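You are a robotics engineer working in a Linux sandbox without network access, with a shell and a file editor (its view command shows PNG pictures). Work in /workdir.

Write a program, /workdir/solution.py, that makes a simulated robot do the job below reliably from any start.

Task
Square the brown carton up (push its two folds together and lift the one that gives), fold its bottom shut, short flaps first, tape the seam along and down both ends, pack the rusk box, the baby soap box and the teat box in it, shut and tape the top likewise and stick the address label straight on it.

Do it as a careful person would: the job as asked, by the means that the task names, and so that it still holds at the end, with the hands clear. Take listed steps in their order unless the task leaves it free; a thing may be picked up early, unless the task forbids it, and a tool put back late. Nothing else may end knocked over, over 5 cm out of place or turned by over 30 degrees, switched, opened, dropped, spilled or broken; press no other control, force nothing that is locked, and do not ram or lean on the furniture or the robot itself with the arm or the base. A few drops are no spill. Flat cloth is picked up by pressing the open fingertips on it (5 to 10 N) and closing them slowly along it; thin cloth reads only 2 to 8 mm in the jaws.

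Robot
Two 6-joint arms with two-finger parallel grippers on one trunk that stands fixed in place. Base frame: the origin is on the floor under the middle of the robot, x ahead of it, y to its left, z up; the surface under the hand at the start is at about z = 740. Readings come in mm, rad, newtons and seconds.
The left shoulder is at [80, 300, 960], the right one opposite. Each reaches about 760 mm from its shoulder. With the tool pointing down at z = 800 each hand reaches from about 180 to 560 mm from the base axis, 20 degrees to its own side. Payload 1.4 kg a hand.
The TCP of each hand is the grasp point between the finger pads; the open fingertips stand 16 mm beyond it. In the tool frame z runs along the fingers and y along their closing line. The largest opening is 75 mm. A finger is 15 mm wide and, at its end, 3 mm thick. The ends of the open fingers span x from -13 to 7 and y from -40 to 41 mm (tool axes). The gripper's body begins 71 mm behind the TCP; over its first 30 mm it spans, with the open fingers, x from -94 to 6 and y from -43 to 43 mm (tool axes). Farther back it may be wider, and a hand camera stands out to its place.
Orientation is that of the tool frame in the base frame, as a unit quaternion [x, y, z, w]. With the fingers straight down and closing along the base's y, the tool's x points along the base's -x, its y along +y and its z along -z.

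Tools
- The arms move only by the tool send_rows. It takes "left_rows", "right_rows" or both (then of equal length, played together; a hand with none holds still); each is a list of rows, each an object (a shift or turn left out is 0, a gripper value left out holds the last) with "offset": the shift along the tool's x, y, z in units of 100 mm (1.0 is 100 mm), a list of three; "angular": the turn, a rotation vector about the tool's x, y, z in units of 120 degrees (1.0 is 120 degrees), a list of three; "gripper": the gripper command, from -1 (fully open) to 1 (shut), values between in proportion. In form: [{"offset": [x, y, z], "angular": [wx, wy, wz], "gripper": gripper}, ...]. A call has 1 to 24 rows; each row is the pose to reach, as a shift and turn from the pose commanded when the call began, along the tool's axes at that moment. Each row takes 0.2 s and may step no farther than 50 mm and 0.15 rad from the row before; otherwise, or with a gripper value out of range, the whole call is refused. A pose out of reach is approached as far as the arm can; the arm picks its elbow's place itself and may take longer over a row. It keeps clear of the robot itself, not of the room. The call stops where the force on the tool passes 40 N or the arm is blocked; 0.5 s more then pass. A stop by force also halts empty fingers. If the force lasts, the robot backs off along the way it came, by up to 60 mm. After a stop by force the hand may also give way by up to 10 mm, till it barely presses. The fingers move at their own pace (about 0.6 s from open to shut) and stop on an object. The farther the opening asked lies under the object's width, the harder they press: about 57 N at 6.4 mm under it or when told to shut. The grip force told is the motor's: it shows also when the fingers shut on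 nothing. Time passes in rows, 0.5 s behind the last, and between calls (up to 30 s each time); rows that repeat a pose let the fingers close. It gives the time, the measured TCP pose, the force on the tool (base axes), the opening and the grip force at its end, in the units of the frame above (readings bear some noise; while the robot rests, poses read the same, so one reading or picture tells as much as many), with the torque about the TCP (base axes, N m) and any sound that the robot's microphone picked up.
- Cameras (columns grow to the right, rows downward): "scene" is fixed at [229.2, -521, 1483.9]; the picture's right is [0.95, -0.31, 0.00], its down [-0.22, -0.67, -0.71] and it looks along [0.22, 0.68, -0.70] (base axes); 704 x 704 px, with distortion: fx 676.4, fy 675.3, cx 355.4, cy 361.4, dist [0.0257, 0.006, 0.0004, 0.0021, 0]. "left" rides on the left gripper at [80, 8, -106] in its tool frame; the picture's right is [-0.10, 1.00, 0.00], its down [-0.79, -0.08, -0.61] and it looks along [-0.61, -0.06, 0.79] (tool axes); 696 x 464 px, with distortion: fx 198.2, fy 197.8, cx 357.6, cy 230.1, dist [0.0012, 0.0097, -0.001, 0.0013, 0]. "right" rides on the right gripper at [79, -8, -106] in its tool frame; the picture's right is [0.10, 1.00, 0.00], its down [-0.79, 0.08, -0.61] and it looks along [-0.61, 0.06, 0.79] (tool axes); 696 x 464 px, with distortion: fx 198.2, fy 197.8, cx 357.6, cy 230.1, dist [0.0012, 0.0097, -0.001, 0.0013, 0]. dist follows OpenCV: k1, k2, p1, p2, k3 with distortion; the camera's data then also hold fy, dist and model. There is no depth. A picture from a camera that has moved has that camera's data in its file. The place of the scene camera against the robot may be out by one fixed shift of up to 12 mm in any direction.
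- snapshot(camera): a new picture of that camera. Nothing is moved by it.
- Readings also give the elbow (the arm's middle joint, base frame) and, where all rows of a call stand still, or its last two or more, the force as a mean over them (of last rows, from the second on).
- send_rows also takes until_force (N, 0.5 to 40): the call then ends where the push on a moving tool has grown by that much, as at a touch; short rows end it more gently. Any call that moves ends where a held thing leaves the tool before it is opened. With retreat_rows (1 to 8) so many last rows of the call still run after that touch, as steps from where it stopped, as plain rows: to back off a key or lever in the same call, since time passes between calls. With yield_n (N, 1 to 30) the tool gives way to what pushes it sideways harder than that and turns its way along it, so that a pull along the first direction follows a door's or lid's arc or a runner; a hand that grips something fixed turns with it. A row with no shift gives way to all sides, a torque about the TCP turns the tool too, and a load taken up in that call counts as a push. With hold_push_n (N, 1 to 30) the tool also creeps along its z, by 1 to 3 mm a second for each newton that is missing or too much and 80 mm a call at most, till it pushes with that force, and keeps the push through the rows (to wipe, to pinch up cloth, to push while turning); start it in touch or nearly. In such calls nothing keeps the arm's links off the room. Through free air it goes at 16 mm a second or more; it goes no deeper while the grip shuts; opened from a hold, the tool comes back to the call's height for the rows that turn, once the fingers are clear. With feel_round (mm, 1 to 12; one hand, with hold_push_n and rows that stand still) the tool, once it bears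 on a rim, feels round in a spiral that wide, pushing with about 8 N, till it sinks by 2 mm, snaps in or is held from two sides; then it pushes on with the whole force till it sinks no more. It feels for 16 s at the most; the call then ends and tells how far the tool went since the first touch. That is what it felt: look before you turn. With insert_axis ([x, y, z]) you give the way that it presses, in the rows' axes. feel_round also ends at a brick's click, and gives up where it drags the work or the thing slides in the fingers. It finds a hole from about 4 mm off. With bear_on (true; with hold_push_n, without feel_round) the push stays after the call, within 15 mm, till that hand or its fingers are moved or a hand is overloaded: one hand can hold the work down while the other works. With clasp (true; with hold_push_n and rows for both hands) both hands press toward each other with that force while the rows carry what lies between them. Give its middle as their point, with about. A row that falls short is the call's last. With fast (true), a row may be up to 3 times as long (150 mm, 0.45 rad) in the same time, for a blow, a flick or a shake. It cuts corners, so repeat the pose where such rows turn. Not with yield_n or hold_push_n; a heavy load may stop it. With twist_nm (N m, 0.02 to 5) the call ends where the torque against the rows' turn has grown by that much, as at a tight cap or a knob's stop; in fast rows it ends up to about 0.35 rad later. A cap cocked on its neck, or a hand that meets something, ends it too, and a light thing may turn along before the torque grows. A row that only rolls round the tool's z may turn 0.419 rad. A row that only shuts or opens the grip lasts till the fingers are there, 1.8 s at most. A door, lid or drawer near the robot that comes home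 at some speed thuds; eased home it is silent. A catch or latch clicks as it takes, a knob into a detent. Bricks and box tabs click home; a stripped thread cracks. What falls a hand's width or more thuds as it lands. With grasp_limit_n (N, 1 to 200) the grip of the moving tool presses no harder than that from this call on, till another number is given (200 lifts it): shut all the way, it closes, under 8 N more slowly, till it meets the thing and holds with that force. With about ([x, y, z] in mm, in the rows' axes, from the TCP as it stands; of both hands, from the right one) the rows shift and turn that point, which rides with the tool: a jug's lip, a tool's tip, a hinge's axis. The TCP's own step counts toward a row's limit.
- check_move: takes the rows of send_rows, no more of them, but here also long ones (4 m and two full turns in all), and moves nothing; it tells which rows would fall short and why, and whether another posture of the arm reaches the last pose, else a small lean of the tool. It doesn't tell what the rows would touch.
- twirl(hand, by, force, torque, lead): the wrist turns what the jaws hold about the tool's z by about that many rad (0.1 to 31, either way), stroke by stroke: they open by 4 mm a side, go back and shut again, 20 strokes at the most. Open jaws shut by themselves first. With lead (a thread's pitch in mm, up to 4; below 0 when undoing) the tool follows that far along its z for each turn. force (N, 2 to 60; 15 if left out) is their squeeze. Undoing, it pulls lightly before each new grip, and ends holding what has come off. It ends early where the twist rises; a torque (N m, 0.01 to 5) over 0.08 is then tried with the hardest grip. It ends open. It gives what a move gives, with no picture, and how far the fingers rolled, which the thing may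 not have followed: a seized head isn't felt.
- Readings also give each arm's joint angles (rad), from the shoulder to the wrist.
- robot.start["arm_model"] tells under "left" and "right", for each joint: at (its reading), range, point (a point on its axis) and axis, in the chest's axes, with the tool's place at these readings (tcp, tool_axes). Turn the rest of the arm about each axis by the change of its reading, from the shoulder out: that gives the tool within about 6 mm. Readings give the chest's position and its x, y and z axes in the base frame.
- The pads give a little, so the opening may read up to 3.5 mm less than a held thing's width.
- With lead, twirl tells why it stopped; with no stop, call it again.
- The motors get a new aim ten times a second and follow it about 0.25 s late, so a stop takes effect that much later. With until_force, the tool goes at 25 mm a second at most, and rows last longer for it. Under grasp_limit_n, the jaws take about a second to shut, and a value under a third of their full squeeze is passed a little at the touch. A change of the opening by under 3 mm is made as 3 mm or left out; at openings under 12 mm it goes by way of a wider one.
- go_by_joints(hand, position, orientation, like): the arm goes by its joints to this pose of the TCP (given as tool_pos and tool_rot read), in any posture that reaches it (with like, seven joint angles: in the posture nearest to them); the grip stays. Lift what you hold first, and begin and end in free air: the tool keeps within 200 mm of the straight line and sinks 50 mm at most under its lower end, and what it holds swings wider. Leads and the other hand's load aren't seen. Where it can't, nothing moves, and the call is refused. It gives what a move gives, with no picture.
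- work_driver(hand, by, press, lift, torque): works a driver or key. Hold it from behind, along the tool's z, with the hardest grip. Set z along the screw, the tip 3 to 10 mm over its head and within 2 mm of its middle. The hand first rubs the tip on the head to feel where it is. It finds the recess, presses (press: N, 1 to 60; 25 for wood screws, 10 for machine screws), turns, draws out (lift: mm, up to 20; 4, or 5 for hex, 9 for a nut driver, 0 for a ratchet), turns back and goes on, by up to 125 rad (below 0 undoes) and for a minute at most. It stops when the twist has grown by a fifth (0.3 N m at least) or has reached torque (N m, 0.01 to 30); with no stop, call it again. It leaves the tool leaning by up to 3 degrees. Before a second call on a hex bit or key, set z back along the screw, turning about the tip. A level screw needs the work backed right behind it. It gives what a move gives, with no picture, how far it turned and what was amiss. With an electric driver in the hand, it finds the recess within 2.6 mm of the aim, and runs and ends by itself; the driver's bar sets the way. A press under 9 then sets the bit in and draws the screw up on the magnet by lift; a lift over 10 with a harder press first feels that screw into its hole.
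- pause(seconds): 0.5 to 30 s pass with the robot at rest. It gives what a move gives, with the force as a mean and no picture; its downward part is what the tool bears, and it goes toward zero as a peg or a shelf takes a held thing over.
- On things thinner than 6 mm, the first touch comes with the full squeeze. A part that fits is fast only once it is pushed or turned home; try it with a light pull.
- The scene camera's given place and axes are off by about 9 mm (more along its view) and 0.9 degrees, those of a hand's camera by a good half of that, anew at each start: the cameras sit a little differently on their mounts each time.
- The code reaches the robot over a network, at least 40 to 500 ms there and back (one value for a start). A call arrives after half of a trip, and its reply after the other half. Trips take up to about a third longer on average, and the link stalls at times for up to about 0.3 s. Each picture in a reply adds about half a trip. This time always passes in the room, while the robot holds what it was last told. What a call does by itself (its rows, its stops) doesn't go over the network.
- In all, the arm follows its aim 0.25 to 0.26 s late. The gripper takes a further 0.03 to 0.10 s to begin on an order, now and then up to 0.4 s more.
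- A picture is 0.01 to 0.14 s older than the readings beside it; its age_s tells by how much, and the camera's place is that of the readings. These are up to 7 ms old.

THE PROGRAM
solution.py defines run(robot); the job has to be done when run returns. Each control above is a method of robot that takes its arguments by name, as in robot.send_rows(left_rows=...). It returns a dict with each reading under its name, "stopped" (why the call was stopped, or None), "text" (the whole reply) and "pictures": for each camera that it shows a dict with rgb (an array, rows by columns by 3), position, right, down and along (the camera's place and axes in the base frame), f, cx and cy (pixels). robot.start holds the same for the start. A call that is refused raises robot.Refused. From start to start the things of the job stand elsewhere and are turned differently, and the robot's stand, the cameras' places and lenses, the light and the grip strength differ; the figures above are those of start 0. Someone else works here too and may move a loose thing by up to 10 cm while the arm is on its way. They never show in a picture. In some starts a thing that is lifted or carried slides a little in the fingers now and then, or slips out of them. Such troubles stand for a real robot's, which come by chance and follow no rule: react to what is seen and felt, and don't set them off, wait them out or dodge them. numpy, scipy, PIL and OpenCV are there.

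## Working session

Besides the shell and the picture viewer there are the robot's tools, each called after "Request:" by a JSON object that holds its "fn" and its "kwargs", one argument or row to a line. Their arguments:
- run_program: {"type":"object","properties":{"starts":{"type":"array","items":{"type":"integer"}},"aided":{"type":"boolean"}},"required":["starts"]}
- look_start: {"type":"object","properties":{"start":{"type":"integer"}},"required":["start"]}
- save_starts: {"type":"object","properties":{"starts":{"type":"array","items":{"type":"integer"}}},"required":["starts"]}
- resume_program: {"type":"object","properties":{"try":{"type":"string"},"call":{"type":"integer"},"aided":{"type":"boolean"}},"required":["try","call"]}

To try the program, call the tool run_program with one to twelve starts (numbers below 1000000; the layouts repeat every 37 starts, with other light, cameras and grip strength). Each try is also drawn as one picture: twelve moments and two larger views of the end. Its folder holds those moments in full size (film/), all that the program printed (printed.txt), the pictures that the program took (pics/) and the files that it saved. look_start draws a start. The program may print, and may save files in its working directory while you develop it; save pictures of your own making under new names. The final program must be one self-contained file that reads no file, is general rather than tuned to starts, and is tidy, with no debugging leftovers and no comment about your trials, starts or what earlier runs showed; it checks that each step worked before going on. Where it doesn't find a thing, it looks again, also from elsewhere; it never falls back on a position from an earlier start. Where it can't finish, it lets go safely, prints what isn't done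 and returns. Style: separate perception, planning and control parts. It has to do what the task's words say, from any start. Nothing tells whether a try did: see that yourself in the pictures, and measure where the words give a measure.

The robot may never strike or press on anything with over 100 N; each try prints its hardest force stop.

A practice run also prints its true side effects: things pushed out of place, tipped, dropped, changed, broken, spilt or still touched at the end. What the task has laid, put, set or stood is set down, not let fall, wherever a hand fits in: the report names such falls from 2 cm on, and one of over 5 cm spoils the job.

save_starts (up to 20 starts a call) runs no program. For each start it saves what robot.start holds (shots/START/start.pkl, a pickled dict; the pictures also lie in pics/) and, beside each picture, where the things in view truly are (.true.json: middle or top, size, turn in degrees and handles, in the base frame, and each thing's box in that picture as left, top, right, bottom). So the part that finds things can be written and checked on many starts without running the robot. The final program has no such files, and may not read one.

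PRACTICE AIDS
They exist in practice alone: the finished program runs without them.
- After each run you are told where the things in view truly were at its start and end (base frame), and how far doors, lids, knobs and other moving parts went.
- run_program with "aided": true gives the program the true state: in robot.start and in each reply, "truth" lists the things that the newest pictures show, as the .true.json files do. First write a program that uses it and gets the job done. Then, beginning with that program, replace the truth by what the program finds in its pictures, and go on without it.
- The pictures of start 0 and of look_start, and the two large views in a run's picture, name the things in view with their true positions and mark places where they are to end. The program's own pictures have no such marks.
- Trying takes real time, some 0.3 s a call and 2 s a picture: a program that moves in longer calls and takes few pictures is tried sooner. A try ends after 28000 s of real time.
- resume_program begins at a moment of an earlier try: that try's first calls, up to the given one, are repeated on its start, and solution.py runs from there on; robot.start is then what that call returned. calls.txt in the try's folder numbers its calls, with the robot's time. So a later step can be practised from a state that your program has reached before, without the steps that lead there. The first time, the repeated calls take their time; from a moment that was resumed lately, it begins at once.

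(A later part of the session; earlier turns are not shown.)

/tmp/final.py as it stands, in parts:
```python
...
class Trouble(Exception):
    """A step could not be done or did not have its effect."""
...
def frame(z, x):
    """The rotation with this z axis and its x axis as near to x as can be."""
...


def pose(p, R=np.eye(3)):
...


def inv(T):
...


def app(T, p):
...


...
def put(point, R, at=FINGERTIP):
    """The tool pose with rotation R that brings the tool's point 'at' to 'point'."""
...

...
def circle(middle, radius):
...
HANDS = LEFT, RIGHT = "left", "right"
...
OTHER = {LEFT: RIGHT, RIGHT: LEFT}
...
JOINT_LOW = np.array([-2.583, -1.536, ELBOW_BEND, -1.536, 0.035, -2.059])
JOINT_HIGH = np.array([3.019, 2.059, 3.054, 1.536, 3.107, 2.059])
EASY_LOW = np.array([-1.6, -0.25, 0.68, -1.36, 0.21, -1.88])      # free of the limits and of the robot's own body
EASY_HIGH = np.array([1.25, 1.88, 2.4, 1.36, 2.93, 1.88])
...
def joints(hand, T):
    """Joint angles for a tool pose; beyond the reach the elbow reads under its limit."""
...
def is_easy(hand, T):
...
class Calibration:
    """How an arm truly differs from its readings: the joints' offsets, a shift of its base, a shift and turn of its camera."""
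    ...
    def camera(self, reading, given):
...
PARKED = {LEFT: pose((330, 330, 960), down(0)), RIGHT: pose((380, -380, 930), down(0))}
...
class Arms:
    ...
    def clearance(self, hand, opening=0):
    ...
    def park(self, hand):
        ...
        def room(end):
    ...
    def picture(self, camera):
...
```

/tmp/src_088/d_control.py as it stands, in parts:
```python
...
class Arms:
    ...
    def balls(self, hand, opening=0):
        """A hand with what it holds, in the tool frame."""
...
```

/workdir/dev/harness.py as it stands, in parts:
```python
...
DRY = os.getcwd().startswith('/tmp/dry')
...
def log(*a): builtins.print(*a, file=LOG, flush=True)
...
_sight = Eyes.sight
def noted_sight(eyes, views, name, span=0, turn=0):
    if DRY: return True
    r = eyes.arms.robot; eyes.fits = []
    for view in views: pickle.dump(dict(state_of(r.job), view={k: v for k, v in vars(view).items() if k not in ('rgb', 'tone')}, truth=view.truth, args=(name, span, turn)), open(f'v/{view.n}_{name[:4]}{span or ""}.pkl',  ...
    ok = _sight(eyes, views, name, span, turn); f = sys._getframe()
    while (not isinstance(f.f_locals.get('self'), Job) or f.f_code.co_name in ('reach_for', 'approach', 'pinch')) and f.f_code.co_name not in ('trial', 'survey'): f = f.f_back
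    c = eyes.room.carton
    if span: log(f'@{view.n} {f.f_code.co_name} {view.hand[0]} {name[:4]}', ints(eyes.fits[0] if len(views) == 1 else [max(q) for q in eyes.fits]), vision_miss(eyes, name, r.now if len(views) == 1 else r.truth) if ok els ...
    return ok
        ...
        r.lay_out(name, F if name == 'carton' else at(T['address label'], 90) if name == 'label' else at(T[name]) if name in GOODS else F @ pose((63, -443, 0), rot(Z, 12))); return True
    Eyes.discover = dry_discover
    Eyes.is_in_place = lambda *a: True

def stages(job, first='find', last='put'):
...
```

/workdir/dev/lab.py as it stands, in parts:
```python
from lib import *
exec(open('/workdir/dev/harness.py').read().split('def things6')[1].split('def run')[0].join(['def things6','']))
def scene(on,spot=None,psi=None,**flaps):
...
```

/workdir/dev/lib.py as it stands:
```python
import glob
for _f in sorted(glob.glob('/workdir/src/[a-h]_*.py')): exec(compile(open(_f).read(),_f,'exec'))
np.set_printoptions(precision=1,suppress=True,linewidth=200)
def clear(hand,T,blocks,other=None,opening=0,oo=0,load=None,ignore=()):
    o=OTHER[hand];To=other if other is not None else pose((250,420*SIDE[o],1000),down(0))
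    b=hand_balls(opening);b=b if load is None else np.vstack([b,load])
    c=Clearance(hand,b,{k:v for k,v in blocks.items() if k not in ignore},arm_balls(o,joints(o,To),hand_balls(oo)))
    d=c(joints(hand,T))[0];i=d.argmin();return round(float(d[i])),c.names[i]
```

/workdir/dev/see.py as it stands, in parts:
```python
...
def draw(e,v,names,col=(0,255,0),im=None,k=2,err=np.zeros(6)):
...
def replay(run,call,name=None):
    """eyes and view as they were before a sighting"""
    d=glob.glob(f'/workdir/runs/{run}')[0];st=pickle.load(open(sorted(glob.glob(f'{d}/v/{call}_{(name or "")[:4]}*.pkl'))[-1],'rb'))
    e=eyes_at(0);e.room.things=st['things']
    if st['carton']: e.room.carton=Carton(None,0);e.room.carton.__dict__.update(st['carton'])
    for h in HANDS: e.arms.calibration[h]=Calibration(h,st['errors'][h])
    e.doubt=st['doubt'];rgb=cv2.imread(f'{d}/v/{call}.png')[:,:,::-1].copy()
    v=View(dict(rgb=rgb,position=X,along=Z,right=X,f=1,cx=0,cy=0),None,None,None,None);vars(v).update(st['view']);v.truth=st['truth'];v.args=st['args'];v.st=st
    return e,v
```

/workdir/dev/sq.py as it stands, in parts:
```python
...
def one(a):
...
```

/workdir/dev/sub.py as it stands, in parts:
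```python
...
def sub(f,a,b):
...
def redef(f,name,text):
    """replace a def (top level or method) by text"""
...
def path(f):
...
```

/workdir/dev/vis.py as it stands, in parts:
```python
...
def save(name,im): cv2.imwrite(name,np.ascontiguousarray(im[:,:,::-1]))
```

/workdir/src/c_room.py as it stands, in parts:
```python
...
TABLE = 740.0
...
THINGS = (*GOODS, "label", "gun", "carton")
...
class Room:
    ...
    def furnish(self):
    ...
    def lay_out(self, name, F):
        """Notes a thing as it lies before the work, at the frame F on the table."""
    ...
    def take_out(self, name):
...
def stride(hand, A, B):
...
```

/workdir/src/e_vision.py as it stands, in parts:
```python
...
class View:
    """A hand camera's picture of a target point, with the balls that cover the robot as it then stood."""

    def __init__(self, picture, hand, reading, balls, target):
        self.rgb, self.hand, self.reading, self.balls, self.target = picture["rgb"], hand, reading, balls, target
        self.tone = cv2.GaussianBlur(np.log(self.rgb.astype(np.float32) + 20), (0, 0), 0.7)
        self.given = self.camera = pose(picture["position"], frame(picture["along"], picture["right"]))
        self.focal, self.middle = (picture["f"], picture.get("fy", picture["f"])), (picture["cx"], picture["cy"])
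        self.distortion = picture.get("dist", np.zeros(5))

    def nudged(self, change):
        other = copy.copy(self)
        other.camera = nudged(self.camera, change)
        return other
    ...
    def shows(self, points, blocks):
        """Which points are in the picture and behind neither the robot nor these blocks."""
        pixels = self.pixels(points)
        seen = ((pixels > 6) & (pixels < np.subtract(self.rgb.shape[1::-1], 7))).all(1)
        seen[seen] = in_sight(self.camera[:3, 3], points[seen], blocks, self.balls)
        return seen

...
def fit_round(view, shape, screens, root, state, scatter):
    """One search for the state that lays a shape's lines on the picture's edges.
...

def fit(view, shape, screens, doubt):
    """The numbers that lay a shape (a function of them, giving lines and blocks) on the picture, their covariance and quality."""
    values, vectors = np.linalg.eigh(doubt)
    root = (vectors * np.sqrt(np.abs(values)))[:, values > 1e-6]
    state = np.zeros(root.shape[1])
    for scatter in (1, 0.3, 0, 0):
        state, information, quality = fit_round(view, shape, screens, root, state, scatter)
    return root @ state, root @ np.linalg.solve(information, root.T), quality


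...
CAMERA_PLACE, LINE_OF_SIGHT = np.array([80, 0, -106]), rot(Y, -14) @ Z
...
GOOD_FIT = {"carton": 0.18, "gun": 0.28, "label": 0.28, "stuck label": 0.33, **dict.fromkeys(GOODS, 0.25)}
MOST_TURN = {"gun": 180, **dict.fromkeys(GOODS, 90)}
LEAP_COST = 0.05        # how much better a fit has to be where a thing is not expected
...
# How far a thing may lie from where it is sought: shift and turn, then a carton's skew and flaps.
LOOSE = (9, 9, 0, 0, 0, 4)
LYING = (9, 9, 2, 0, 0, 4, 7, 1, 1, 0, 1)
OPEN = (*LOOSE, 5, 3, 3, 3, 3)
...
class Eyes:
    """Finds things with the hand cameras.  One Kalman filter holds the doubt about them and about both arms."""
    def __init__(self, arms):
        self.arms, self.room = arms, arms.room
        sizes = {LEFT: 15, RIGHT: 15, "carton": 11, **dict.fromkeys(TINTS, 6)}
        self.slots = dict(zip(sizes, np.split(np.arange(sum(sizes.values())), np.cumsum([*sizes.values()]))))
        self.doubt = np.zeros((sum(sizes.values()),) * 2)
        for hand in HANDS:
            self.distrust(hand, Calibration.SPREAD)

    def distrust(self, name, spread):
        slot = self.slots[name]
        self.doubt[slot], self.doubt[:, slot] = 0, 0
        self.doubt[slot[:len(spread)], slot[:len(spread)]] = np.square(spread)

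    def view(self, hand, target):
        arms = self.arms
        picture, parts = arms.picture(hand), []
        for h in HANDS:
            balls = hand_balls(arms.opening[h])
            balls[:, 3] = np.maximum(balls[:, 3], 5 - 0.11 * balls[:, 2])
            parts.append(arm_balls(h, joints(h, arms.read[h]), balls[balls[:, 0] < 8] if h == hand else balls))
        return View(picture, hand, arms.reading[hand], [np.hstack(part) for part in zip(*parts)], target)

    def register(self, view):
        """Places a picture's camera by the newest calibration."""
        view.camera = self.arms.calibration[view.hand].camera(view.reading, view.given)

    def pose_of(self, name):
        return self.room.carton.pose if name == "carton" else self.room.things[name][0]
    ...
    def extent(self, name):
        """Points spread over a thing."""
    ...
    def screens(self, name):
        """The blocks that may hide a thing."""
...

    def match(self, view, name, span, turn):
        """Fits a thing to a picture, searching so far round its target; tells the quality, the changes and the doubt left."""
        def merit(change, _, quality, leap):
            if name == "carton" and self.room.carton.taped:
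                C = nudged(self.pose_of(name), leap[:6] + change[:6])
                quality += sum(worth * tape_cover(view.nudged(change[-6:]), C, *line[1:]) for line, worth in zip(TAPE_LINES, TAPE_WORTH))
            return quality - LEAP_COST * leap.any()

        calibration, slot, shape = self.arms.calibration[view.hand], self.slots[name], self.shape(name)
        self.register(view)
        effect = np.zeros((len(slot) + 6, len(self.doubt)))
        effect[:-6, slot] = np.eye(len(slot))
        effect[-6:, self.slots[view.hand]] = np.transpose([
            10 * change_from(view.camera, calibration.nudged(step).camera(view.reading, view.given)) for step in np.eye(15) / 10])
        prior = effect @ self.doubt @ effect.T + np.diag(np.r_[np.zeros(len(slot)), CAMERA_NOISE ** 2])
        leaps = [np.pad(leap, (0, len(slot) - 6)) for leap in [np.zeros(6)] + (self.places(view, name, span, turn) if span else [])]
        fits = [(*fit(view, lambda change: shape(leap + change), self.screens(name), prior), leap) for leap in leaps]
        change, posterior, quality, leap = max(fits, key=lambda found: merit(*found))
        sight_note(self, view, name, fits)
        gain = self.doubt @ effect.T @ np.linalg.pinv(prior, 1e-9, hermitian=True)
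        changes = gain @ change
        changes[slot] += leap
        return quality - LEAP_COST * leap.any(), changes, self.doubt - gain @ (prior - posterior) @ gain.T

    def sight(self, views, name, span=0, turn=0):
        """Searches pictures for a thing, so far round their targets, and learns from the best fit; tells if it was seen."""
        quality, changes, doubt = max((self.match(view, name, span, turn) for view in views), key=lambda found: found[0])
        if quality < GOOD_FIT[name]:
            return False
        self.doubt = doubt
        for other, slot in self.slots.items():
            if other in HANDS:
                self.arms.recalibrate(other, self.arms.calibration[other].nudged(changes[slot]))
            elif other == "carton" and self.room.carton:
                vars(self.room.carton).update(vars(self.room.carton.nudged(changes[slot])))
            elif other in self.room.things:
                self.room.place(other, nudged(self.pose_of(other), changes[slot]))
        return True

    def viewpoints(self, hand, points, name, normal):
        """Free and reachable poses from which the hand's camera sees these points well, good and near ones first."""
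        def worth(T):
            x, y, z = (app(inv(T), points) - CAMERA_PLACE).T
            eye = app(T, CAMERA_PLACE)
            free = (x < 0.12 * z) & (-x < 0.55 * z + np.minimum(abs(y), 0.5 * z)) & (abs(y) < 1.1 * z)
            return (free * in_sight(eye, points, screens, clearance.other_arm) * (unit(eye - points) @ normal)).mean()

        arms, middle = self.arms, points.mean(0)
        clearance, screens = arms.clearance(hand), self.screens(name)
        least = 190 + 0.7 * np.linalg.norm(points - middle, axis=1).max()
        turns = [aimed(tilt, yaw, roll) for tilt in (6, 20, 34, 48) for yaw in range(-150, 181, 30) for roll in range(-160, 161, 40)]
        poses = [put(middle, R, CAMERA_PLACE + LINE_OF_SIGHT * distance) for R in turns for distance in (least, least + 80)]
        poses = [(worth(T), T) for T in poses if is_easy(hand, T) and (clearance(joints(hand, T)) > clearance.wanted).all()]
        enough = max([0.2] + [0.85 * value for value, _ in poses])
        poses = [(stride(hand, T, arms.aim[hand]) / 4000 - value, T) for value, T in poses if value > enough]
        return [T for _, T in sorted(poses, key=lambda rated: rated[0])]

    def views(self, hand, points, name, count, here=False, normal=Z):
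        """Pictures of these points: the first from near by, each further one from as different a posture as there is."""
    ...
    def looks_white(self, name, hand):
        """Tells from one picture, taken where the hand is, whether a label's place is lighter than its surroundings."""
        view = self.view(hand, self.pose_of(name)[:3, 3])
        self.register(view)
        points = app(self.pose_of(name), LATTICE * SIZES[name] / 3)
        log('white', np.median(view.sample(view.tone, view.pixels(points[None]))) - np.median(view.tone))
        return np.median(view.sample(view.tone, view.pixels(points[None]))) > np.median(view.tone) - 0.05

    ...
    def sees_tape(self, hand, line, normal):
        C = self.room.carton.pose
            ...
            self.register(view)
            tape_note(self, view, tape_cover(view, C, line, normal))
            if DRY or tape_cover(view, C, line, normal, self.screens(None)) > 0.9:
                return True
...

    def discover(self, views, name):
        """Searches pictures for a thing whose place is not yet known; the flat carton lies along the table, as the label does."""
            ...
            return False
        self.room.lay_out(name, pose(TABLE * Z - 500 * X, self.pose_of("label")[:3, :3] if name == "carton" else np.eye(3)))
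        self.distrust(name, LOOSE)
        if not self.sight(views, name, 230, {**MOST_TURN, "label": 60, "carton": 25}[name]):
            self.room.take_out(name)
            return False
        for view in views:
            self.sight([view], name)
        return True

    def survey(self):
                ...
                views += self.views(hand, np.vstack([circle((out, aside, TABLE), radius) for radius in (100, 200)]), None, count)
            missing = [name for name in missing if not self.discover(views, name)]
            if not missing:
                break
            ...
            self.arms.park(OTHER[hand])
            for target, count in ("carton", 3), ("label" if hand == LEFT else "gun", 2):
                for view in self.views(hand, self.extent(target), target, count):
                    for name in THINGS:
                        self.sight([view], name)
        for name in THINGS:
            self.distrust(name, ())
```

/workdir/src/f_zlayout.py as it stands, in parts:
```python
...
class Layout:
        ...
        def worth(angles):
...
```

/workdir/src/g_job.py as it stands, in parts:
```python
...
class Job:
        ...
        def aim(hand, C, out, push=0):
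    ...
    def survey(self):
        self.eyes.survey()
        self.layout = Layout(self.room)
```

```bash
cd /workdir/dev && cp ../src/e_vision.py /tmp/e_vision_before.py && python3 - <<'E'
from sub import *
sub('e','def fit(view, shape, screens, doubt):','def fit(view, shape, screens, doubt, scatter):')
sub('e','''    for scatter in (1, 0.3, 0, 0):
        state, information, quality = fit_round(view, shape, screens, root, state, scatter)''','''    for share in (1, 0.3, 0, 0):
        state, information, quality = fit_round(view, shape, screens, root, state, share * scatter)''')
sub('e','def match(self, view, name, span, turn):','def match(self, view, name, span=0, turn=0, scatter=1.0):')
sub('e','self.screens(name), prior), leap)','self.screens(name), prior, scatter), leap)')
sub('e','def sight(self, views, name, span=0, turn=0):','def sight(self, views, name, span=0, turn=0, scatter=1.0):')
sub('e','self.match(view, name, span, turn) for view in views','self.match(view, name, span, turn, scatter) for view in views')
sub('e','''LOOSE = (9, 9, 0, 0, 0, 4)
''','''ANYWHERE = (150, 150, 0, 0, 0, 60)
LOOSE = (9, 9, 0, 0, 0, 4)
''')
sub('e','''        self.distrust(name, LOOSE)
        if not self.sight(views, name, 230, {**MOST_TURN, "label": 60, "carton": 25}[name]):
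            self.room.take_out(name)
            return False
        for view in views:
            self.sight([view], name)
        return True
''','''        self.distrust(name, ANYWHERE)
        seen = self.sight(views, name, 230, {**MOST_TURN, "label": 60, "carton": 25}[name], 0.06)
        if not seen:
            self.room.take_out(name)
        return seen

    def learn(self, views, names):
        """Fits known things to pictures, the clearest fits first, since each steadies the calibration for the next."""
        pairs = [(view, name) for view in views for name in names]
        for view, name in sorted(pairs, key=lambda pair: 0 if DRY else -self.match(*pair, scatter=1.5)[0]):
            self.sight([view], name, scatter=1.5)
''')
sub('e','''            missing = [name for name in missing if not self.discover(views, name)]
''','''            found = [name for name in missing if self.discover(views, name)]
            self.learn(views, found)
            missing = [name for name in missing if name not in found]
''')
sub('e','''            for target, count in ("carton", 3), ("label" if hand == LEFT else "gun", 2):
                for view in self.views(hand, self.extent(target), target, count):
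                    for name in THINGS:
                        self.sight([view], name)
''','''            targets = {"carton": 3, "label" if hand == LEFT else "gun": 2}
            self.learn([view for name, count in targets.items() for view in self.views(hand, self.extent(name), name, count)], THINGS)
''')
sub('/workdir/dev/harness.py','def noted_sight(eyes, views, name, span=0, turn=0):','def noted_sight(eyes, views, name, span=0, turn=0, scatter=1):')
sub('/workdir/dev/harness.py','_sight(eyes, views, name, span, turn);','_sight(eyes, views, name, span, turn, scatter);')
E
time timeout 570 python3 sq.py 1.6
```

```text
multiprocessing.pool.RemoteTraceback: 
"""
Traceback (most recent call last):
  File "/workdir/dev/sq.py", line 22, in one
    try: e.survey(); res=''
         ~~~~~~~~^^
  File "/workdir/src/e_vision.py", line 465, in survey
    self.learn(views, found)
    ~~~~~~~~~~^^^^^^^^^^^^^^
  File "/workdir/src/e_vision.py", line 451, in learn
    for view, name in sorted(pairs, key=lambda pair: 0 if DRY else -self.match(*pair, scatter=1.5)[0]):
                      ~~~~~~^^^^^^^^^^^^^^^^^^^^^^^^^^^^^^^^^^^^^^^^^^^^^^^^^^^^^^^^^^^^^^^^^^^^^^^^^^
  File "/workdir/src/e_vision.py", line 451, in <lambda>
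    for view, name in sorted(pairs, key=lambda pair: 0 if DRY else -self.match(*pair, scatter=1.5)[0]):
                                                          ^^^
NameError: name 'DRY' is not defined
"""

The above exception was the direct cause of the following exception:

Traceback (most recent call last):
  File "/workdir/dev/sq.py", line 32, in <module>
    R=Pool(2).map(one,jobs,1)
NameError: name 'DRY' is not defined

real	2m21.344s
user	3m56.416s
sys	0m31.161s
```

```bash
cd /workdir/dev && python3 - <<'E'
from sub import *
sub('e','0 if DRY else -self.match','-self.match')
sub('/workdir/dev/harness.py',"    Eyes.discover = dry_discover\n","    Eyes.discover = dry_discover\n    Eyes.learn = lambda *a: None\n")
E
time timeout 570 python3 sq.py 1.6
```

```text
095_start15 8 L[-2.  -7.4 -0.6] R[-4.7 -1.   1.2] miss[8. 4. 5. 7. 3. 6.] j[4.2 0.2] 
096_start23 14 L[-16.4  -1.1   4. ] R[-11.9  -2.1   5.4] miss[31. 63. 36.  4.] j[12.2  1.4] not found: label, carton
096_start26 15 L[-2.9  1.7  2.6] R[ 3.6 -0.6 -4.9] miss[  5. 725.   7.   8.   3.   3.] j[0.2 0.4] 
bad 3 of 18 median [ 5.5  0.5 20.8]
real	3m18.951s
user	5m47.105s
sys	0m38.154s
```

```bash
cd /workdir/dev && cat > /tmp/s1.py <<'E'
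import sys; sys.path.insert(0,'/workdir/dev')
from sq import *
import lib
_s=Eyes.sight
def s(e,views,name,span=0,turn=0,scatter=1):
    q=[round(100*e.match(v,name,span,turn,scatter)[0]) for v in views]
    ok=_s(e,views,name,span,turn,scatter)
    if span: print(name,q,e.pose_of(name)[:2,3])
    elif ok and views[0].hand=='left' and len(sys.argv)>3: print('  ',name[:4],q,views[0].given[:3,3].round(),e.arms.calibration['left'].errors[3:6])
    if span and name=='baby soap box':
        v=views[int(np.argmax(q))]; save([draw(e,v,[name])],1)
    return ok
Eyes.sight=s
print(one((sys.argv[1],int(sys.argv[2]),1.6))[-1])
E
python3 /tmp/s1.py 095_start15 8 v; python3 /tmp/s1.py 096_start26 15
```

```text
rusk box [0, 28, 0, 0, 11] [404.9  49.9]
baby soap box [0, 21, 55, 0, 0] [464.1 -13.2]
teat box [18, 0, 0, 7, 0] [-500.    0.]
label [11, 25, 54, 12, 12] [569.9 -97.9]
gun [0, 0, 0, 0, 45] [  41.2 -511.7]
carton [12, 0, 24, 14, 7] [ 252.3 -216.4]
   rusk [34] [ 409.  147. 1119.] [-3.6 -6.5  0.5]
   cart [19] [ 409.  147. 1119.] [-2.  -4.   0.8]
teat box [0, 0, 0, 10, 0, 0, 0, 0, 0, 30] [559.9 115.9]
   teat [39] [ 434.   61. 1045.] [ 0.2 -4.3 -0.3]
095_start15 8 L[-2.  -7.4 -0.6] R[-4.7 -1.   1.2] miss[8. 4. 5. 7. 3. 6.] j[4.2 0.2] 
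rusk box [41, 53, 0, 15, 10] [390.9 180.9]
baby soap box [31, 0, 0, 35, 10] [-453.9  -24. ]
teat box [50, 0, 0, 18, 11] [430.3 315.2]
label [48, 9, 7, 23, 10] [613.6 212.5]
gun [0, 0, 4, 41, 10] [ 555.5 -474.8]
carton [11, 33, 32, 15, 3] [ 492.2 -108.7]
096_start26 15 L[-2.9  1.7  2.6] R[ 3.6 -0.6 -4.9] miss[  5. 725.   7.   8.   3.   3.] j[0.2 0.4] 
```

View /workdir/m.png

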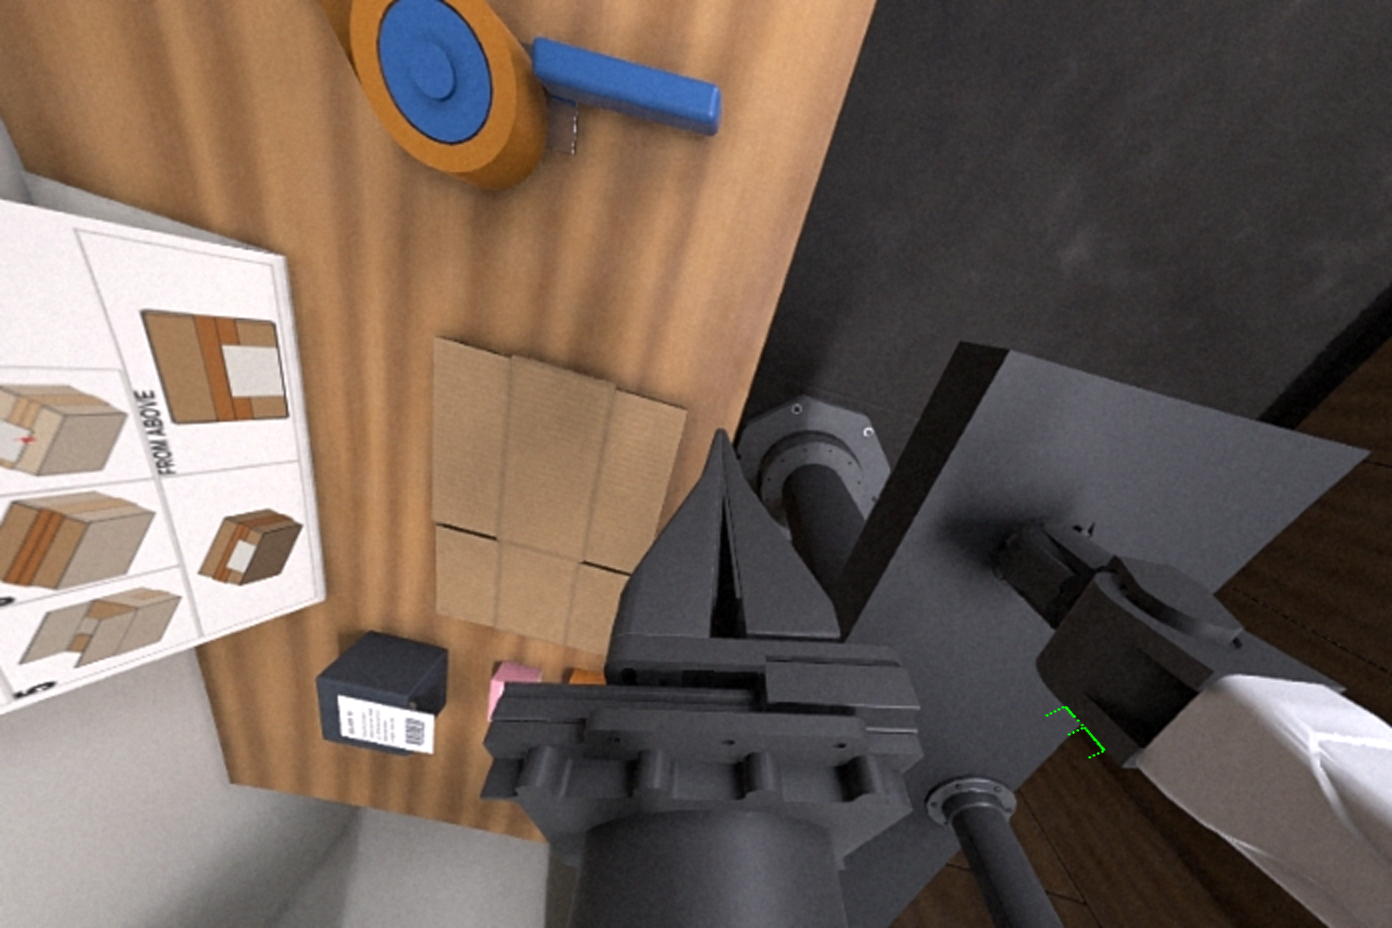

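```bash
cd /workdir/dev && python3 - <<'E'
from sub import *
sub('e','''        self.room.lay_out(name, pose(TABLE * Z - 500 * X, self''','''        self.room.lay_out(name, pose(OUT_OF_SIGHT, self''')
sub('e','''MOST_TURN =''','''OUT_OF_SIGHT = (-50000, 0, TABLE)
MOST_TURN =''')
E
cd ..; for r in runs/09[456]_start*; do echo $(basename $r) $(grep -m6 survey $r/log.txt | awk '{print $4,$5}'); done | cut -c1-200
```

```text
094_start1 rusk [8,54,0,20,7] baby [0,45,56,18,0] teat [46,39,0,11,0] labe [10,57,57,20,12] gun [0,0,0,5,42] cart [16,0,31,19,9]
094_start15 rusk [0,51,0,9,7] baby [0,46,58,13,0] teat [46,42,0,6,0] labe [19,56,57,22,12] gun [0,0,0,4,47] cart [14,10,29,20,11]
094_start18 rusk [0,53,0,14,0] baby [0,50,55,0,0] teat [38,48,0,0,0] labe [12,60,53,18,19] gun [0,0,0,0,44] cart [10,13,28,21,15]
094_start44 rusk [56,56,12,22,0] baby [48,0,0,8,0] teat [42,0,0,0,0] labe [59,11,13,20,11] gun [0,0,25,50,0] cart [11,35,38,15,0]
094_start45 rusk [60,62,0,11,0] baby [49,0,0,13,12] teat [33,0,0,15,0] labe [59,8,20,21,11] gun [0,0,18,54,0] cart [12,36,32,13,1]
094_start46 rusk [48,54,0,9,0] baby [42,0,0,9,0] teat [40,0,0,10,0] labe [48,29,22,9,11] gun [0,0,0,45,9] cart [18,33,33,19,2]
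094_start49 rusk [49,59,0,15,0] baby [43,0,0,9,0] teat [37,0,0,4,0] labe [57,9,16,18,13] gun [0,0,0,50,19] cart [12,38,34,14,4]
094_start50 rusk [51,59,0,17,0] baby [40,0,0,15,0] teat [53,0,0,16,0] labe [54,11,11,22,14] gun [0,0,8,52,17] cart [15,37,29,20,0]
095_start1 rusk [9,55,0,21,8] baby [0,45,56,17,0] teat [49,39,0,12,0] labe [13,57,57,21,10] gun [0,0,0,8,43] cart [19,0,32,18,6]
095_start14 rusk [40,47,0,17,0] baby [49,62,0,13,0] teat [54,0,0,11,0] labe [56,18,18,18,13] gun [0,0,0,52,21] cart [21,39,31,16,0]
095_start15 rusk [0,52,0,4,7] baby [0,47,58,7,0] teat [44,41,0,11,0] labe [18,56,56,17,12] gun [0,0,0,0,45] cart [12,11,29,20,10]
095_start17 rusk [31,39,0,11,0] baby [41,53,0,7,0] teat [37,0,0,0,0] labe [52,16,16,8,15] gun [0,0,0,47,22] cart [15,34,30,16,3]
095_start18 rusk [0,53,0,13,0] baby [0,50,55,0,0] teat [35,44,0,0,0] labe [13,59,53,16,19] gun [0,0,0,0,45] cart [10,12,28,22,15]
095_start19 rusk [55,56,0,13,0] baby [28,0,0,19,0] teat [42,0,0,0,0] labe [58,14,28,25,14] gun [0,0,27,57,0] cart [10,34,40,13,0]
095_start21 rusk [46,57,0,14,0] baby [41,0,0,6,0] teat [43,0,0,0,0] labe [56,17,15,11,13] gun [0,0,0,56,18] cart [16,43,36,19,0]
095_start22 rusk [50,55,0,13,0] baby [43,0,0,0,0] teat [48,0,0,0,0] labe [54,15,23,22,13] gun [0,0,7,48,0] cart [12,38,36,14,2]
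096_start1 rusk [5,54,0,20,13] baby [0,45,55,20,0] teat [49,40,0,15,0] labe [12,58,57,19,10] gun [0,0,0,11,43] cart [16,0,31,20,8]
096_start14 rusk [40,45,0,15,0] baby [50,62,0,0,0] teat [54,0,0,16,0] labe [57,18,18,17,12] gun [0,0,0,51,22] cart [21,40,31,18,0]
096_start17 rusk [32,37,0,12,0] baby [40,54,0,2,0] teat [36,0,0,0,0] labe [53,16,18,10,14] gun [0,0,0,47,20] cart [15,33,32,16,1]
096_start23 rusk [50,59,0,14,0] baby [41,0,0,22,0] teat [41,0,0,13,0] labe [55,15,23,22,18] gun [0,0,0,53,0] cart [13,38,31,14,8]
096_start26 rusk [48,57,0,10,0] baby [38,0,0,10,0] teat [50,0,0,9,0] labe [54,7,22,13,15] gun [0,0,0,50,18] cart [11,37,37,21,0]
096_start27 rusk [50,62,0,10,0] baby [43,0,0,-1,0] teat [44,0,0,0,0] labe [58,10,25,8,13] gun [0,0,7,25,8] cart [14,41,33,14,2]
096_start28 rusk [42,0,0,23,0] baby [41,61,0,23,0] teat [50,0,0,0,0] labe [59,13,22,25,13] gun [0,0,0,51,22] cart [16,39,30,17,1]
096_start33 rusk [0,43,59,16,14] baby [0,52,47,0,0] teat [0,46,0,0,0] labe [12,62,58,20,5] gun [0,0,0,42,46] cart [13,0,33,47,16]
```

```bash
cd /workdir/dev && python3 - <<'E'
from sub import *
redef('e','survey','''    def survey(self, count):
        """Finds all things in so many pictures of each part of the table, and calibrates the arms by looking at them."""
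        views = []
        for hand in HANDS[::-1]:
            self.distrust(hand, Calibration.SPREAD)
            self.arms.park(hand)
        for hand, out, aside in ((LEFT, 450, 260), (LEFT, 450, 0), (RIGHT, 400, -130), (RIGHT, 380, -430), (RIGHT, 100, -540)):
            self.arms.park(OTHER[hand])
            views += self.views(hand, np.vstack([circle((out, aside, TABLE), radius) for radius in (100, 200)]), None, count)
        found = [name for name in THINGS if self.discover(views, name)]
        self.learn(views, found)
        if len(found) < len(THINGS):
            raise Trouble("not found: " + ", ".join(name for name in THINGS if name not in found))
        self.room.furnish()
        for hand in HANDS[::-1]:
            self.arms.park(OTHER[hand])
            targets = ("carton", 3), ("label" if hand == LEFT else "gun", 2)
            self.learn([view for name, looks in targets for view in self.views(hand, self.extent(name), name, looks)], THINGS)
        for name in THINGS:
            self.distrust(name, ())
''')
sub('e','''        for hand in HANDS:
            self.distrust(hand, Calibration.SPREAD)

    def distrust''','''
    def distrust''')
sub('g','self.eyes.survey()','self.eyes.survey(3 if self.is_retry else 1)')
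sub('/workdir/dev/sq.py',"    try: e.survey(); res=''\n","""    try:
        res=''
        try: e.survey(1)
        except Trouble: it=iter(V); e.survey(1)
""")
E
grep -n "survey\|Eyes(" *.py | grep -v "^sq\|harness"; grep -n "def furnish" -A14 ../src/c_room.py; time timeout 570 python3 sq.py 1.6; time timeout 270 python3 sq.py 1.3 1
```

```text
cq.py:8:            if m and m[2]!='survey': yield os.path.basename(d),int(m[1]),m[2]+' '+m[3]
gq.py:16:    job.eyes=Eyes(a);job.eyes.doubt=st['doubt'];a.picture=lambda c:pic
see.py:12:    r=Still(pickle.load(open(f'/workdir/shots/{s%37}/start.pkl','rb')));return Eyes(Arms(r,Room()))
119:    def furnish(self):
120-        self.things.update({part: (self.things["label"][0] @ at, half) for part, (at, half) in FITTINGS.items()})
121-
122-    def lay_out(self, name, F):
123-        """Notes a thing as it lies before the work, at the frame F on the table."""
124-        if name == "carton":
125-            self.carton = Carton(lying_pose(F, 2), True, 88)
126-        else:
127-            self.place(name, raised(F, FEEDER[2] if name == "label" else SIZES[name][2] / 2))
128-
129-    def take_out(self, name):
130-        if name == "carton":
131-            self.carton = None
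132-        for part in (name, "feeder") if name == "label" else (name,):
133-            self.things.pop(part, None)
094_start45 2 L[-13.7   5.8   3.7] R[ 0.7 -2.9  2.7] miss[3. 4. 6. 2. 3.] j[0.6 0.5] not found: teat box
095_start15 8 L[-2.  -7.4 -0.6] R[-4.7 -1.   1.2] miss[6. 6. 8. 3. 5.] j[4.5 0.3] not found: teat box
096_start23 14 L[-16.4  -1.1   4. ] R[-11.9  -2.1   5.4] miss[31. 63.] j[12. 12.] not found: teat box, label, gun, carton
bad 3 of 18 median [ 5.2  0.5 21.8]
094_start45 102 L[-4.9 -1.5  2.2] R[ 3.4  3.7 -1. ] miss[4. 4. 6. 2. 2.] j[0.4 1.2] not found: teat box
095_start19 111 L[-3.   0.4  6.3] R[-10.3  -2.3  -3.5] miss[ 2. 25.  4.  4. 35.  2.] j[0.2 7.6] 
096_start28 116 L[-7.6 -0.3  3.4] R[ 6.3 -0.1 -0.6] miss[41.  4.] j[8.5 0.3] not found: baby soap box, teat box, label, carton
bad 3 of 18 median [ 5.4  0.4 20.8]
real	4m14.989s
user	7m25.128s
sys	0m47.857s

real	3m46.675s
user	6m35.880s
sys	0m44.354s
```

```bash
cd /workdir/dev && python3 - <<'E'
from sub import *
sub('e','''"""A hand camera's picture of a target point, with the balls that cover the robot as it then stood."""

    def __init__(self, picture, hand, reading, balls, target):
        self.rgb, self.hand, self.reading, self.balls, self.target = picture["rgb"], hand, reading, balls, target
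''','''"""A hand camera's picture of a target point, with the balls that cover the robot, in the camera's frame."""

    def __init__(self, picture, calibration, reading, balls, target):
        self.rgb, self.hand, self.reading, self.target = picture["rgb"], calibration.hand, reading, target
''')
sub('e','''        self.given = self.camera = pose(picture["position"], frame(picture["along"], picture["right"]))
''','''        self.given = pose(picture["position"], frame(picture["along"], picture["right"]))
        self.camera = calibration.camera(reading, self.given)
        self.centres, self.radii = app(inv(self.camera), balls[0]), balls[1]
''')
sub('e','blocks, self.balls)','blocks, (app(self.camera, self.centres), self.radii))')
sub('e','return View(picture, hand, arms.reading[hand]','return View(picture, arms.calibration[hand], arms.reading[hand]')
sub('e','''        view = self.view(hand, self.pose_of(name)[:3, 3])
        self.register(view)
''','''        view = self.view(hand, self.pose_of(name)[:3, 3])
''')
sub('e','''            self.register(view)
            tape_note''','''            tape_note''')
sub('e','''        self.register(view)
        effect''','''        view.camera = calibration.camera(view.reading, view.given)
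        effect''')
sub('e','''    def register(self, view):
        """Places a picture's camera by the newest calibration."""
        view.camera = self.arms.calibration[view.hand].camera(view.reading, view.given)

''','')
sub('/workdir/dev/see.py',"v=View(dict(rgb=rgb,position=X,along=Z,right=X,f=1,cx=0,cy=0),None,None,None,None);vars(v).update(st['view']);","v=View(dict(rgb=rgb,position=X,along=Z,right=X,f=1,cx=0,cy=0),Calibration(LEFT),e.arms.reading[LEFT],(X,0),None);vars(v).update(st['view']);v.__dict__.update({'centres':app(inv((Calibration(v.hand) if call<16 else e.arms.calibration[v.hand]).camera(v.reading,v.given)),v.balls[0]),'radii':v.balls[1]} if 'balls' in st['view'] else {});")
E
grep -n "register\|\.balls" *.py ../src/*.py | cut -c1-120; time timeout 270 python3 sq.py 1.3 1
```

```text
see.py:45:    v=View(dict(rgb=rgb,position=X,along=Z,right=X,f=1,cx=0,cy=0),Calibration(LEFT),e.arms.reading[LEFT],(X,0)
095_start19 111 L[-3.   0.4  6.3] R[-10.3  -2.3  -3.5] miss[ 5. 18.  4. 10. 32. 14.] j[0.3 5.1] 
bad 1 of 18 median [ 4.8  0.3 19.8]
real	3m28.548s
user	6m3.318s
sys	0m38.626s
```

```bash
cd /workdir && (timeout 280 python3 dev/sq.py 1.3 2 2>&1 | tail -4); grep -v survey runs/096_start1/log.txt | grep -n -A12 "stood" | cut -c1-200 | head -24
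```

```text
095_start19 211 L[ 1.7  1.6 -4.5] R[8.5 1.6 3.4] miss[ 1. 24.  2.  3.  3.  1.] j[0.1 0.4] 
bad 1 of 18 median [ 4.8  0.5 18.7]
46:[309] stood lw=80 d[-5,4,0] 0.0deg t90
47-== stand it on its top: call 129 t 309
48-@131 take_gun r gun [50,51] [2,-1,0]-0 
49-@134 glance take_gun r gun [46] [-1,-1] [2,-1,0]-0
50-gun roll 0.05 22.0
51-lowered 0 1.1
52-@147 set_down r gun [55,55] [1,-2,0]-0 
53-== fetch the tape gun: call 148 t 342
54-TROUBLE @149 the carton is not to be seen fold_end:2155 find:1123
55-TROUBLE @154 the carton is not to be seen fold_end:2155 find:1123
56-TROUBLE @159 the carton is not to be seen fold_end:2155 find:1123
57-TROUBLE @163 the carton is not to be seen fold_end:2155 find:1123
58-FAIL gave up fold the bottom
```

```bash
cd /workdir/dev && cat lab.py | head -30; cat > /tmp/v.py <<'E'
import sys; sys.path.insert(0,'/workdir/dev')
from see import *
for run,c in (('096_start1',147),('096_start33',0)):
    c=c or int(re.findall(r'@(\d+) set_down r gun',open(f'/workdir/runs/{run}/log.txt').read())[0])
    import re
    e,v=replay(run,c,'gun'); st=v.st; e.arms.read=e.arms.aim=st['aim']; e.arms.opening={LEFT:0,RIGHT:0}
    print(e.room.carton.pose[:3,3],{h:st['aim'][h][:3,3] for h in HANDS})
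    for h in HANDS:
        P=e.viewpoints(h,e.extent('carton'),'carton',Z); print(h,len(P),[T[:3,3].round() for T in P[:3]])
E
python3 /tmp/v.py; grep -n "def is_easy" -A8 ../src/*.py; grep -n "def park" -A22 ../src/d_control.py
```

```text
from lib import *
exec(open('/workdir/dev/harness.py').read().split('def things6')[1].split('def run')[0].join(['def things6','']))
def scene(on,spot=None,psi=None,**flaps):
    class J: pass
    C=carton_pose(spot or WORK_SPOTS[bool(on)][0],psi or WORK_SPOTS[bool(on)][1],on);j=J();j.room=room=Room();things6(j);room.carton=Carton(C,on)
    room.carton.flaps.update({k.replace('_',' '):v for k,v in flaps.items()});return C,room
def qd(h,T): return np.degrees(joints(h,T)).round().astype(int).tolist()
PARK=pose((380,-430,920),down(0))
def layout(x0,y0):
    class J: pass
    j=J();j.room=room=Room();things6(j)
    for k in room.things:
        if k not in ('table','stand','mast'): room.things[k]=(moved(room.things[k][0],(x0-386,y0+45,0)),room.things[k][1])
    return room
def marg(hand,poses,blocks,opening=0,load=None,other=None):
    b=hand_balls(opening);o=OTHER[hand];b=b if load is None else np.vstack([b,load])
    c=Clearance(hand,b,blocks,arm_balls(o,joints(o,pose((150,700*SIDE[o],1000),down(0)) if other is None else other),hand_balls(0)))
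    q=np.array([joints(hand,T) for T in poses]);d=c(q).min(0)
    J=np.minimum(q-JOINT_LOW,JOINT_HIGH-q);l=120*J.min()
    return (round(float(d.min())),c.names[d.argmin()]) if d.min()<l else (round(float(l)),f'J{J.min(0).argmin()+1}@{J.min(1).argmin()}')

def room_of(s):
    import json,glob
    T={}
    for f in glob.glob(f'/workdir/shots/{s}/pics/*.true.json'):
        d=json.load(open(f))
        for t in (d if isinstance(d,list) else d.get('things',[])): T[t['name']]=t
    r=Room();at=lambda t,d=0:pose((*t['centre'][:2],TABLE),rot(Z,t['yaw']+d));F=at(T['brown carton'],90)
    r.lay_out('carton',F);r.lay_out('label',at(T['address label'],90));r.furnish()
    for n in GOODS:
[ 346.1 -139.   866.5] {'left': array([ 399.7,  -82.6, 1019.8]), 'right': array([ 288.6, -389.4,  851. ])}
left 11 [array([ 327.,   13., 1058.]), array([ 327.,   12., 1058.]), array([ 322.,   98., 1089.])]
right 0 []
[410.3 -49.4 866.5] {'left': array([ 448.6,   17.5, 1019.8]), 'right': array([ 343.5, -365.6,  851. ])}
left 9 [array([ 413.,   57., 1061.]), array([ 286.,   30., 1131.]), array([ 320.,   64., 1131.])]
right 2 [array([ 292.,  -63., 1061.]), array([ 349., -100., 1085.])]
../src/b_arm.py:72:def is_easy(hand, T):
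../src/b_arm.py-73-    q = joints(hand, T)
../src/b_arm.py-74-    return ((EASY_LOW < q) & (q < EASY_HIGH)).all()
../src/b_arm.py-75-
../src/b_arm.py-76-
../src/b_arm.py-77-def tipped_outward(hand, T):
../src/b_arm.py-78-    """The pose with the fingers tipped ever farther away from the shoulder."""
../src/b_arm.py-79-    across = np.cross(T[:3, 3] - arm_base(hand), Z)
../src/b_arm.py-80-    return (pose(T[:3, 3], rot(across, deg) @ T[:3, :3]) for deg in range(0, 45, 2))
128:    def park(self, hand):
129-        self.travel(hand, PARKED[hand], jaws=0)
130-
131-    def withdraw(self, hand):
132-        """Takes a hand out of touch, along its fingers or upward, whichever leaves it more room."""
133-        def room(end):
134-            return sum(min(margin(hand, [between(T, end, f)], self.room.blocks(), self.load(hand)), 20) for f in (0.3, 0.6, 1))
135-
136-        T = self.read[hand]
137-        best = max((T, backed(T, 45), raised(T, 45), raised(backed(T, 30), 30)), key=room)
138-        self.line(hand, [T, T, best], jaws=max(self.opening[hand] + 12, 20), step=8)
139-
140-    def leaning(self, hand, T, loads=()):
141-        """The aim that puts the soft arm at T while it exerts the loads."""
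142-        q = joints(hand, T)
143-        if leeway(hand, T) < -0.1:
144-            raise Trouble(f"out of the {hand} arm's reach")
145-        return tool_pose(hand, q + np.clip(wind_up(hand, q, loads) + self.bias[hand], -MOST_WIND_UP, MOST_WIND_UP))
146-
147-    def servo(self, hand, T, loads=(), along=None, within=4.0, tries=2, step=6, turn=0.06):
148-        """Moves to T under the expected loads and makes up for what the joints give way; tells the miss."""
149-        for _ in range(tries):
150-            self.lines({hand: self.leaning(hand, T, loads), **(along or {})}, step, turn)
```

```bash
cd /workdir/dev && python3 - <<'E'
from sub import *
sub('e','''        poses = [put(middle, R, CAMERA_PLACE + LINE_OF_SIGHT * distance) for R in turns for distance in (least, least + 80)]
        poses = [(worth(T), T) for T in poses if is_easy(hand, T) and (clearance(joints(hand, T)) > clearance.wanted).all()]
        enough = max([0.2] + [0.85 * value for value, _ in poses])
        poses = [(stride(hand, T, arms.aim[hand]) / 4000 - value, T) for value, T in poses if value > enough]
''','''        for further in ((0, 80), (-40, 40), (-80, -60, -20)):
            poses = [put(middle, R, CAMERA_PLACE + LINE_OF_SIGHT * (least + more)) for R in turns for more in further]
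            poses = [(worth(T), T) for T in poses if is_easy(hand, T) and (clearance(joints(hand, T)) > clearance.wanted).all()]
            enough = max([0.2] + [0.85 * value for value, _ in poses])
            poses = [(stride(hand, T, arms.aim[hand]) / 4000 - value, T) for value, T in poses if value > enough]
            if len(poses) > 1:
                break
''')
E
cat > /tmp/v.py <<'E'
import sys; sys.path.insert(0,'/workdir/dev')
from see import *
e,v=replay('096_start1',147,'gun'); st=v.st; e.arms.read=e.arms.aim=dict(PARKED); e.arms.opening={LEFT:0,RIGHT:0}
C=e.room.carton.pose
for h in HANDS:
  for x in (280,346,410,480,550):
    o=[]
    for y in (-300,-220,-140,-60,20,100):
        e.room.carton.pose=pose((x,y,866.5),C[:3,:3]); o.append(len(e.viewpoints(h,e.extent('carton'),'carton',Z)))
    print(h,x,o)
print(EASY_LOW,EASY_HIGH,JOINT_LOW,JOINT_HIGH)
E
time python3 /tmp/v.py
```

```text
left 280 [3, 3, 6, 3, 5, 2]
left 346 [5, 5, 12, 7, 2, 4]
left 410 [3, 5, 11, 10, 12, 5]
left 480 [4, 4, 8, 8, 7, 8]
left 550 [2, 2, 6, 10, 11, 9]
right 280 [4, 5, 3, 4, 5, 6]
right 346 [2, 5, 3, 4, 6, 9]
right 410 [2, 2, 4, 7, 14, 9]
right 480 [4, 3, 4, 8, 6, 10]
right 550 [12, 6, 11, 7, 5, 3]
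[-1.6 -0.2  0.7 -1.4  0.2 -1.9] [1.2 1.9 2.4 1.4 2.9 1.9] [-2.6 -1.5  0.2 -1.5  0.  -2.1] [3.  2.1 3.1 1.5 3.1 2.1]
real	0m7.429s
user	0m7.585s
sys	0m0.040s
```

```bash
cd /workdir && grep -n -A32 "== pack the rusk" runs/096_start14/log.txt | cut -c1-170; ls runs/096_start14/*.png
```

```text
200:== pack the rusk box: call 437 t 877
201-pick baby soap box [0. 0.] 13
202-@439 pick l baby [4,44] [-2,2,0]1 
203-@441 pick l baby [35,35] [-1,2,0]1 
204-TROUBLE @441 there is no room for the fingers round the baby soap box pack:2141 pick:2124 reach_for:1667 approach:1657 <lambda>:1667 checked_grip:2113
205-@447 pick l baby [45,46] [-1,2,0]1 
206-place marg [382,229] 268 [465,21,41,73,20]
207-higher left -1.7
208-[908] slid bb=90 fb=90 lb=90 lw=88 d[-1,-1,0] 0.1deg t90
209-@456 slide l baby [10,11,7,21] NO 
210-@459 slide l baby [14,13,10] NO 
211-@461 slide l baby [15,23] NO 
212-@464 slide l baby [16,14,16] NO 
213-@466 slide l baby [5,16] NO 
214-TROUBLE @466 the baby soap box is not to be seen pack:2141 pick:2121 slide:1801 find:1123
215-pick baby soap box [0. 0.] 20
216-@473 pick l baby [15,20,5,16,16] NO 
217-@475 pick l baby [16,21] NO 
218-@478 pick l baby [13,32] [9,-1,-11]0 
219-@480 pick l baby [12,15,21,10] NO 
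220-@482 pick l baby [13,15] NO 
221-@484 pick l baby [12,9,7] NO 
222-TROUBLE @484 the baby soap box is not to be seen pack:2141 pick:2124 reach_for:1667 approach:1658 find:1123
223-pick baby soap box [0. 0.] 5
224-@490 pick l baby [31,33,22] [9,17,-11]-0 
225-@492 pick l baby [31,30,27] [9,15,-11]0 
226-TROUBLE @494 stopped in row 6 (left hand): the force on the tool passed its limit at 57 N (the readings are from after the stop); the commanded pose is now the mea pa
227-regain right False [0.1 0.1 0.1 0.  0.  0. ]
228-regain left False [ 0.2 -0.6 -0.7  0.   0.  -0. ]
229-FAIL gave up pack the baby soap box
runs/096_start14/carried.png
runs/096_start14/far_long.png
runs/096_start14/far_short.png
runs/096_start14/film.png
runs/096_start14/held.png
runs/096_start14/near_long.png
runs/096_start14/near_short.png
runs/096_start14/rusk.png
runs/096_start14/slidbab.png
runs/096_start14/trouble112.png
runs/096_start14/trouble162.png
runs/096_start14/trouble209.png
runs/096_start14/trouble244.png
runs/096_start14/trouble381.png
runs/096_start14/trouble441.png
runs/096_start14/trouble466.png
runs/096_start14/trouble484.png
runs/096_start14/trouble494.png
runs/096_start14/trouble62.png
```

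```bash
cd /workdir && python3 - <<'E'
import cv2,numpy as np
r='runs/096_start14/'
a=[cv2.resize(cv2.imread(r+f)[170:450,30:330],(464,464)) for f in ('trouble441.png','slidbab.png','trouble466.png')]
b=[cv2.imread(r+f'v/{n}.png') for n in (447,456)]
cv2.imwrite('m.png',np.vstack([np.hstack(a),np.hstack(b)]))
E
cat src/f_zlayout.py | sed -n '/def room_to_grip/,/def aside/p'; grep -n "def pad_touches" -A14 src/f_*.py | cut -d- -f3-; grep -n "def best_touch" -A14 src/f_*.py | cut -d- -f3-
```

```text
    def room_to_grip(self, name, T, grip):
        return margin(LEFT, [T @ grip, eased(LEFT, backed(T @ grip, 80))], self.room.blocks(but=(name, "table")), opening=75)

    def best_grip(self, name, T):
        """The left hand's grip on a box at T, with the fingers as upright as there is room for."""
        def worth(angles):
            room = self.room_to_grip(name, T, box_grip(GOODS[name], *angles))
            return min(room, 8) + min(room, 25) / 8 - abs(angles[1]) / 8 - abs(angles[2]) / 3

        return box_grip(GOODS[name], *max(product((0, 180), (0, -6, 6), (0, -4, 4)), key=worth))

    def in_the_open(self, name):
        """A place that a box can be slid to, with room to grip it."""
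        def margins(T):
            yield 3 * self.on_table(T, *size[:2])
            yield from (distance(block(between(start, T, f), size), things) / f for f in (1, 0.6, 0.3))
            yield max(self.room_to_grip(name, T, box_grip(size, turn)) for turn in (0, 180))

        size, start, things = GOODS[name], self.room.things[name][0], self.room.blocks(but=(name, "table"))
        return best_place(start, margins, 18, turns=(0,))
src/f_poses.py:18:def pad_touches(hand, T, point):
    """Ways for a hand's pads to bear from above on a point of a thing at T; all in the thing's frame."""
    return [inv(T) @ put(app(T, point), aimed(tilt, yaw - 90 * SIDE[hand], roll))
            for tilt in (25, 15, 35, 45) for yaw in (0, -20, 20, -40, 40, -70, 70) for roll in (-90, 90)]


# Where the fingertips bear to slide the flat carton, and the packed one.
FLAT_POINTS = dict(zip(HANDS, app(inv(lying_pose(np.eye(4), 2)), [(-20, 70, 9), (105, -60, 13)])))
LID_POINTS = {LEFT: (-85, 50, TOP), RIGHT: (85, -50, TOP)}


def fold_stop(F, off, height, lean=28):
    """The left fingertips on the table, beside the fold that stays down."""
    return F @ put((-32, HALF_LENGTH + 6 + off, height), rot(X, -lean) @ down(), (0, 3, 16))

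src/f_zlayout.py:28:def best_touch(hand, touches, way, blocks, enough=np.inf):
    """Of the ways to touch the carton, the first that leaves the arm enough room, or most, while the carton goes this way."""
    return max(touches, key=lambda T: min(margin(hand, [C @ T for C in way], blocks, opening=0), enough))


def bulk(C):
    """The space that the standing carton takes."""
    return block(raised(shadow(C), 125), (2 * END, 2 * (HALF_WIDTH + CARD), 250))


def shut_block(C):
    return block(C, (2 * END, 2 * (HALF_WIDTH + CARD), 2 * TOP))


def opening_space(F):
```

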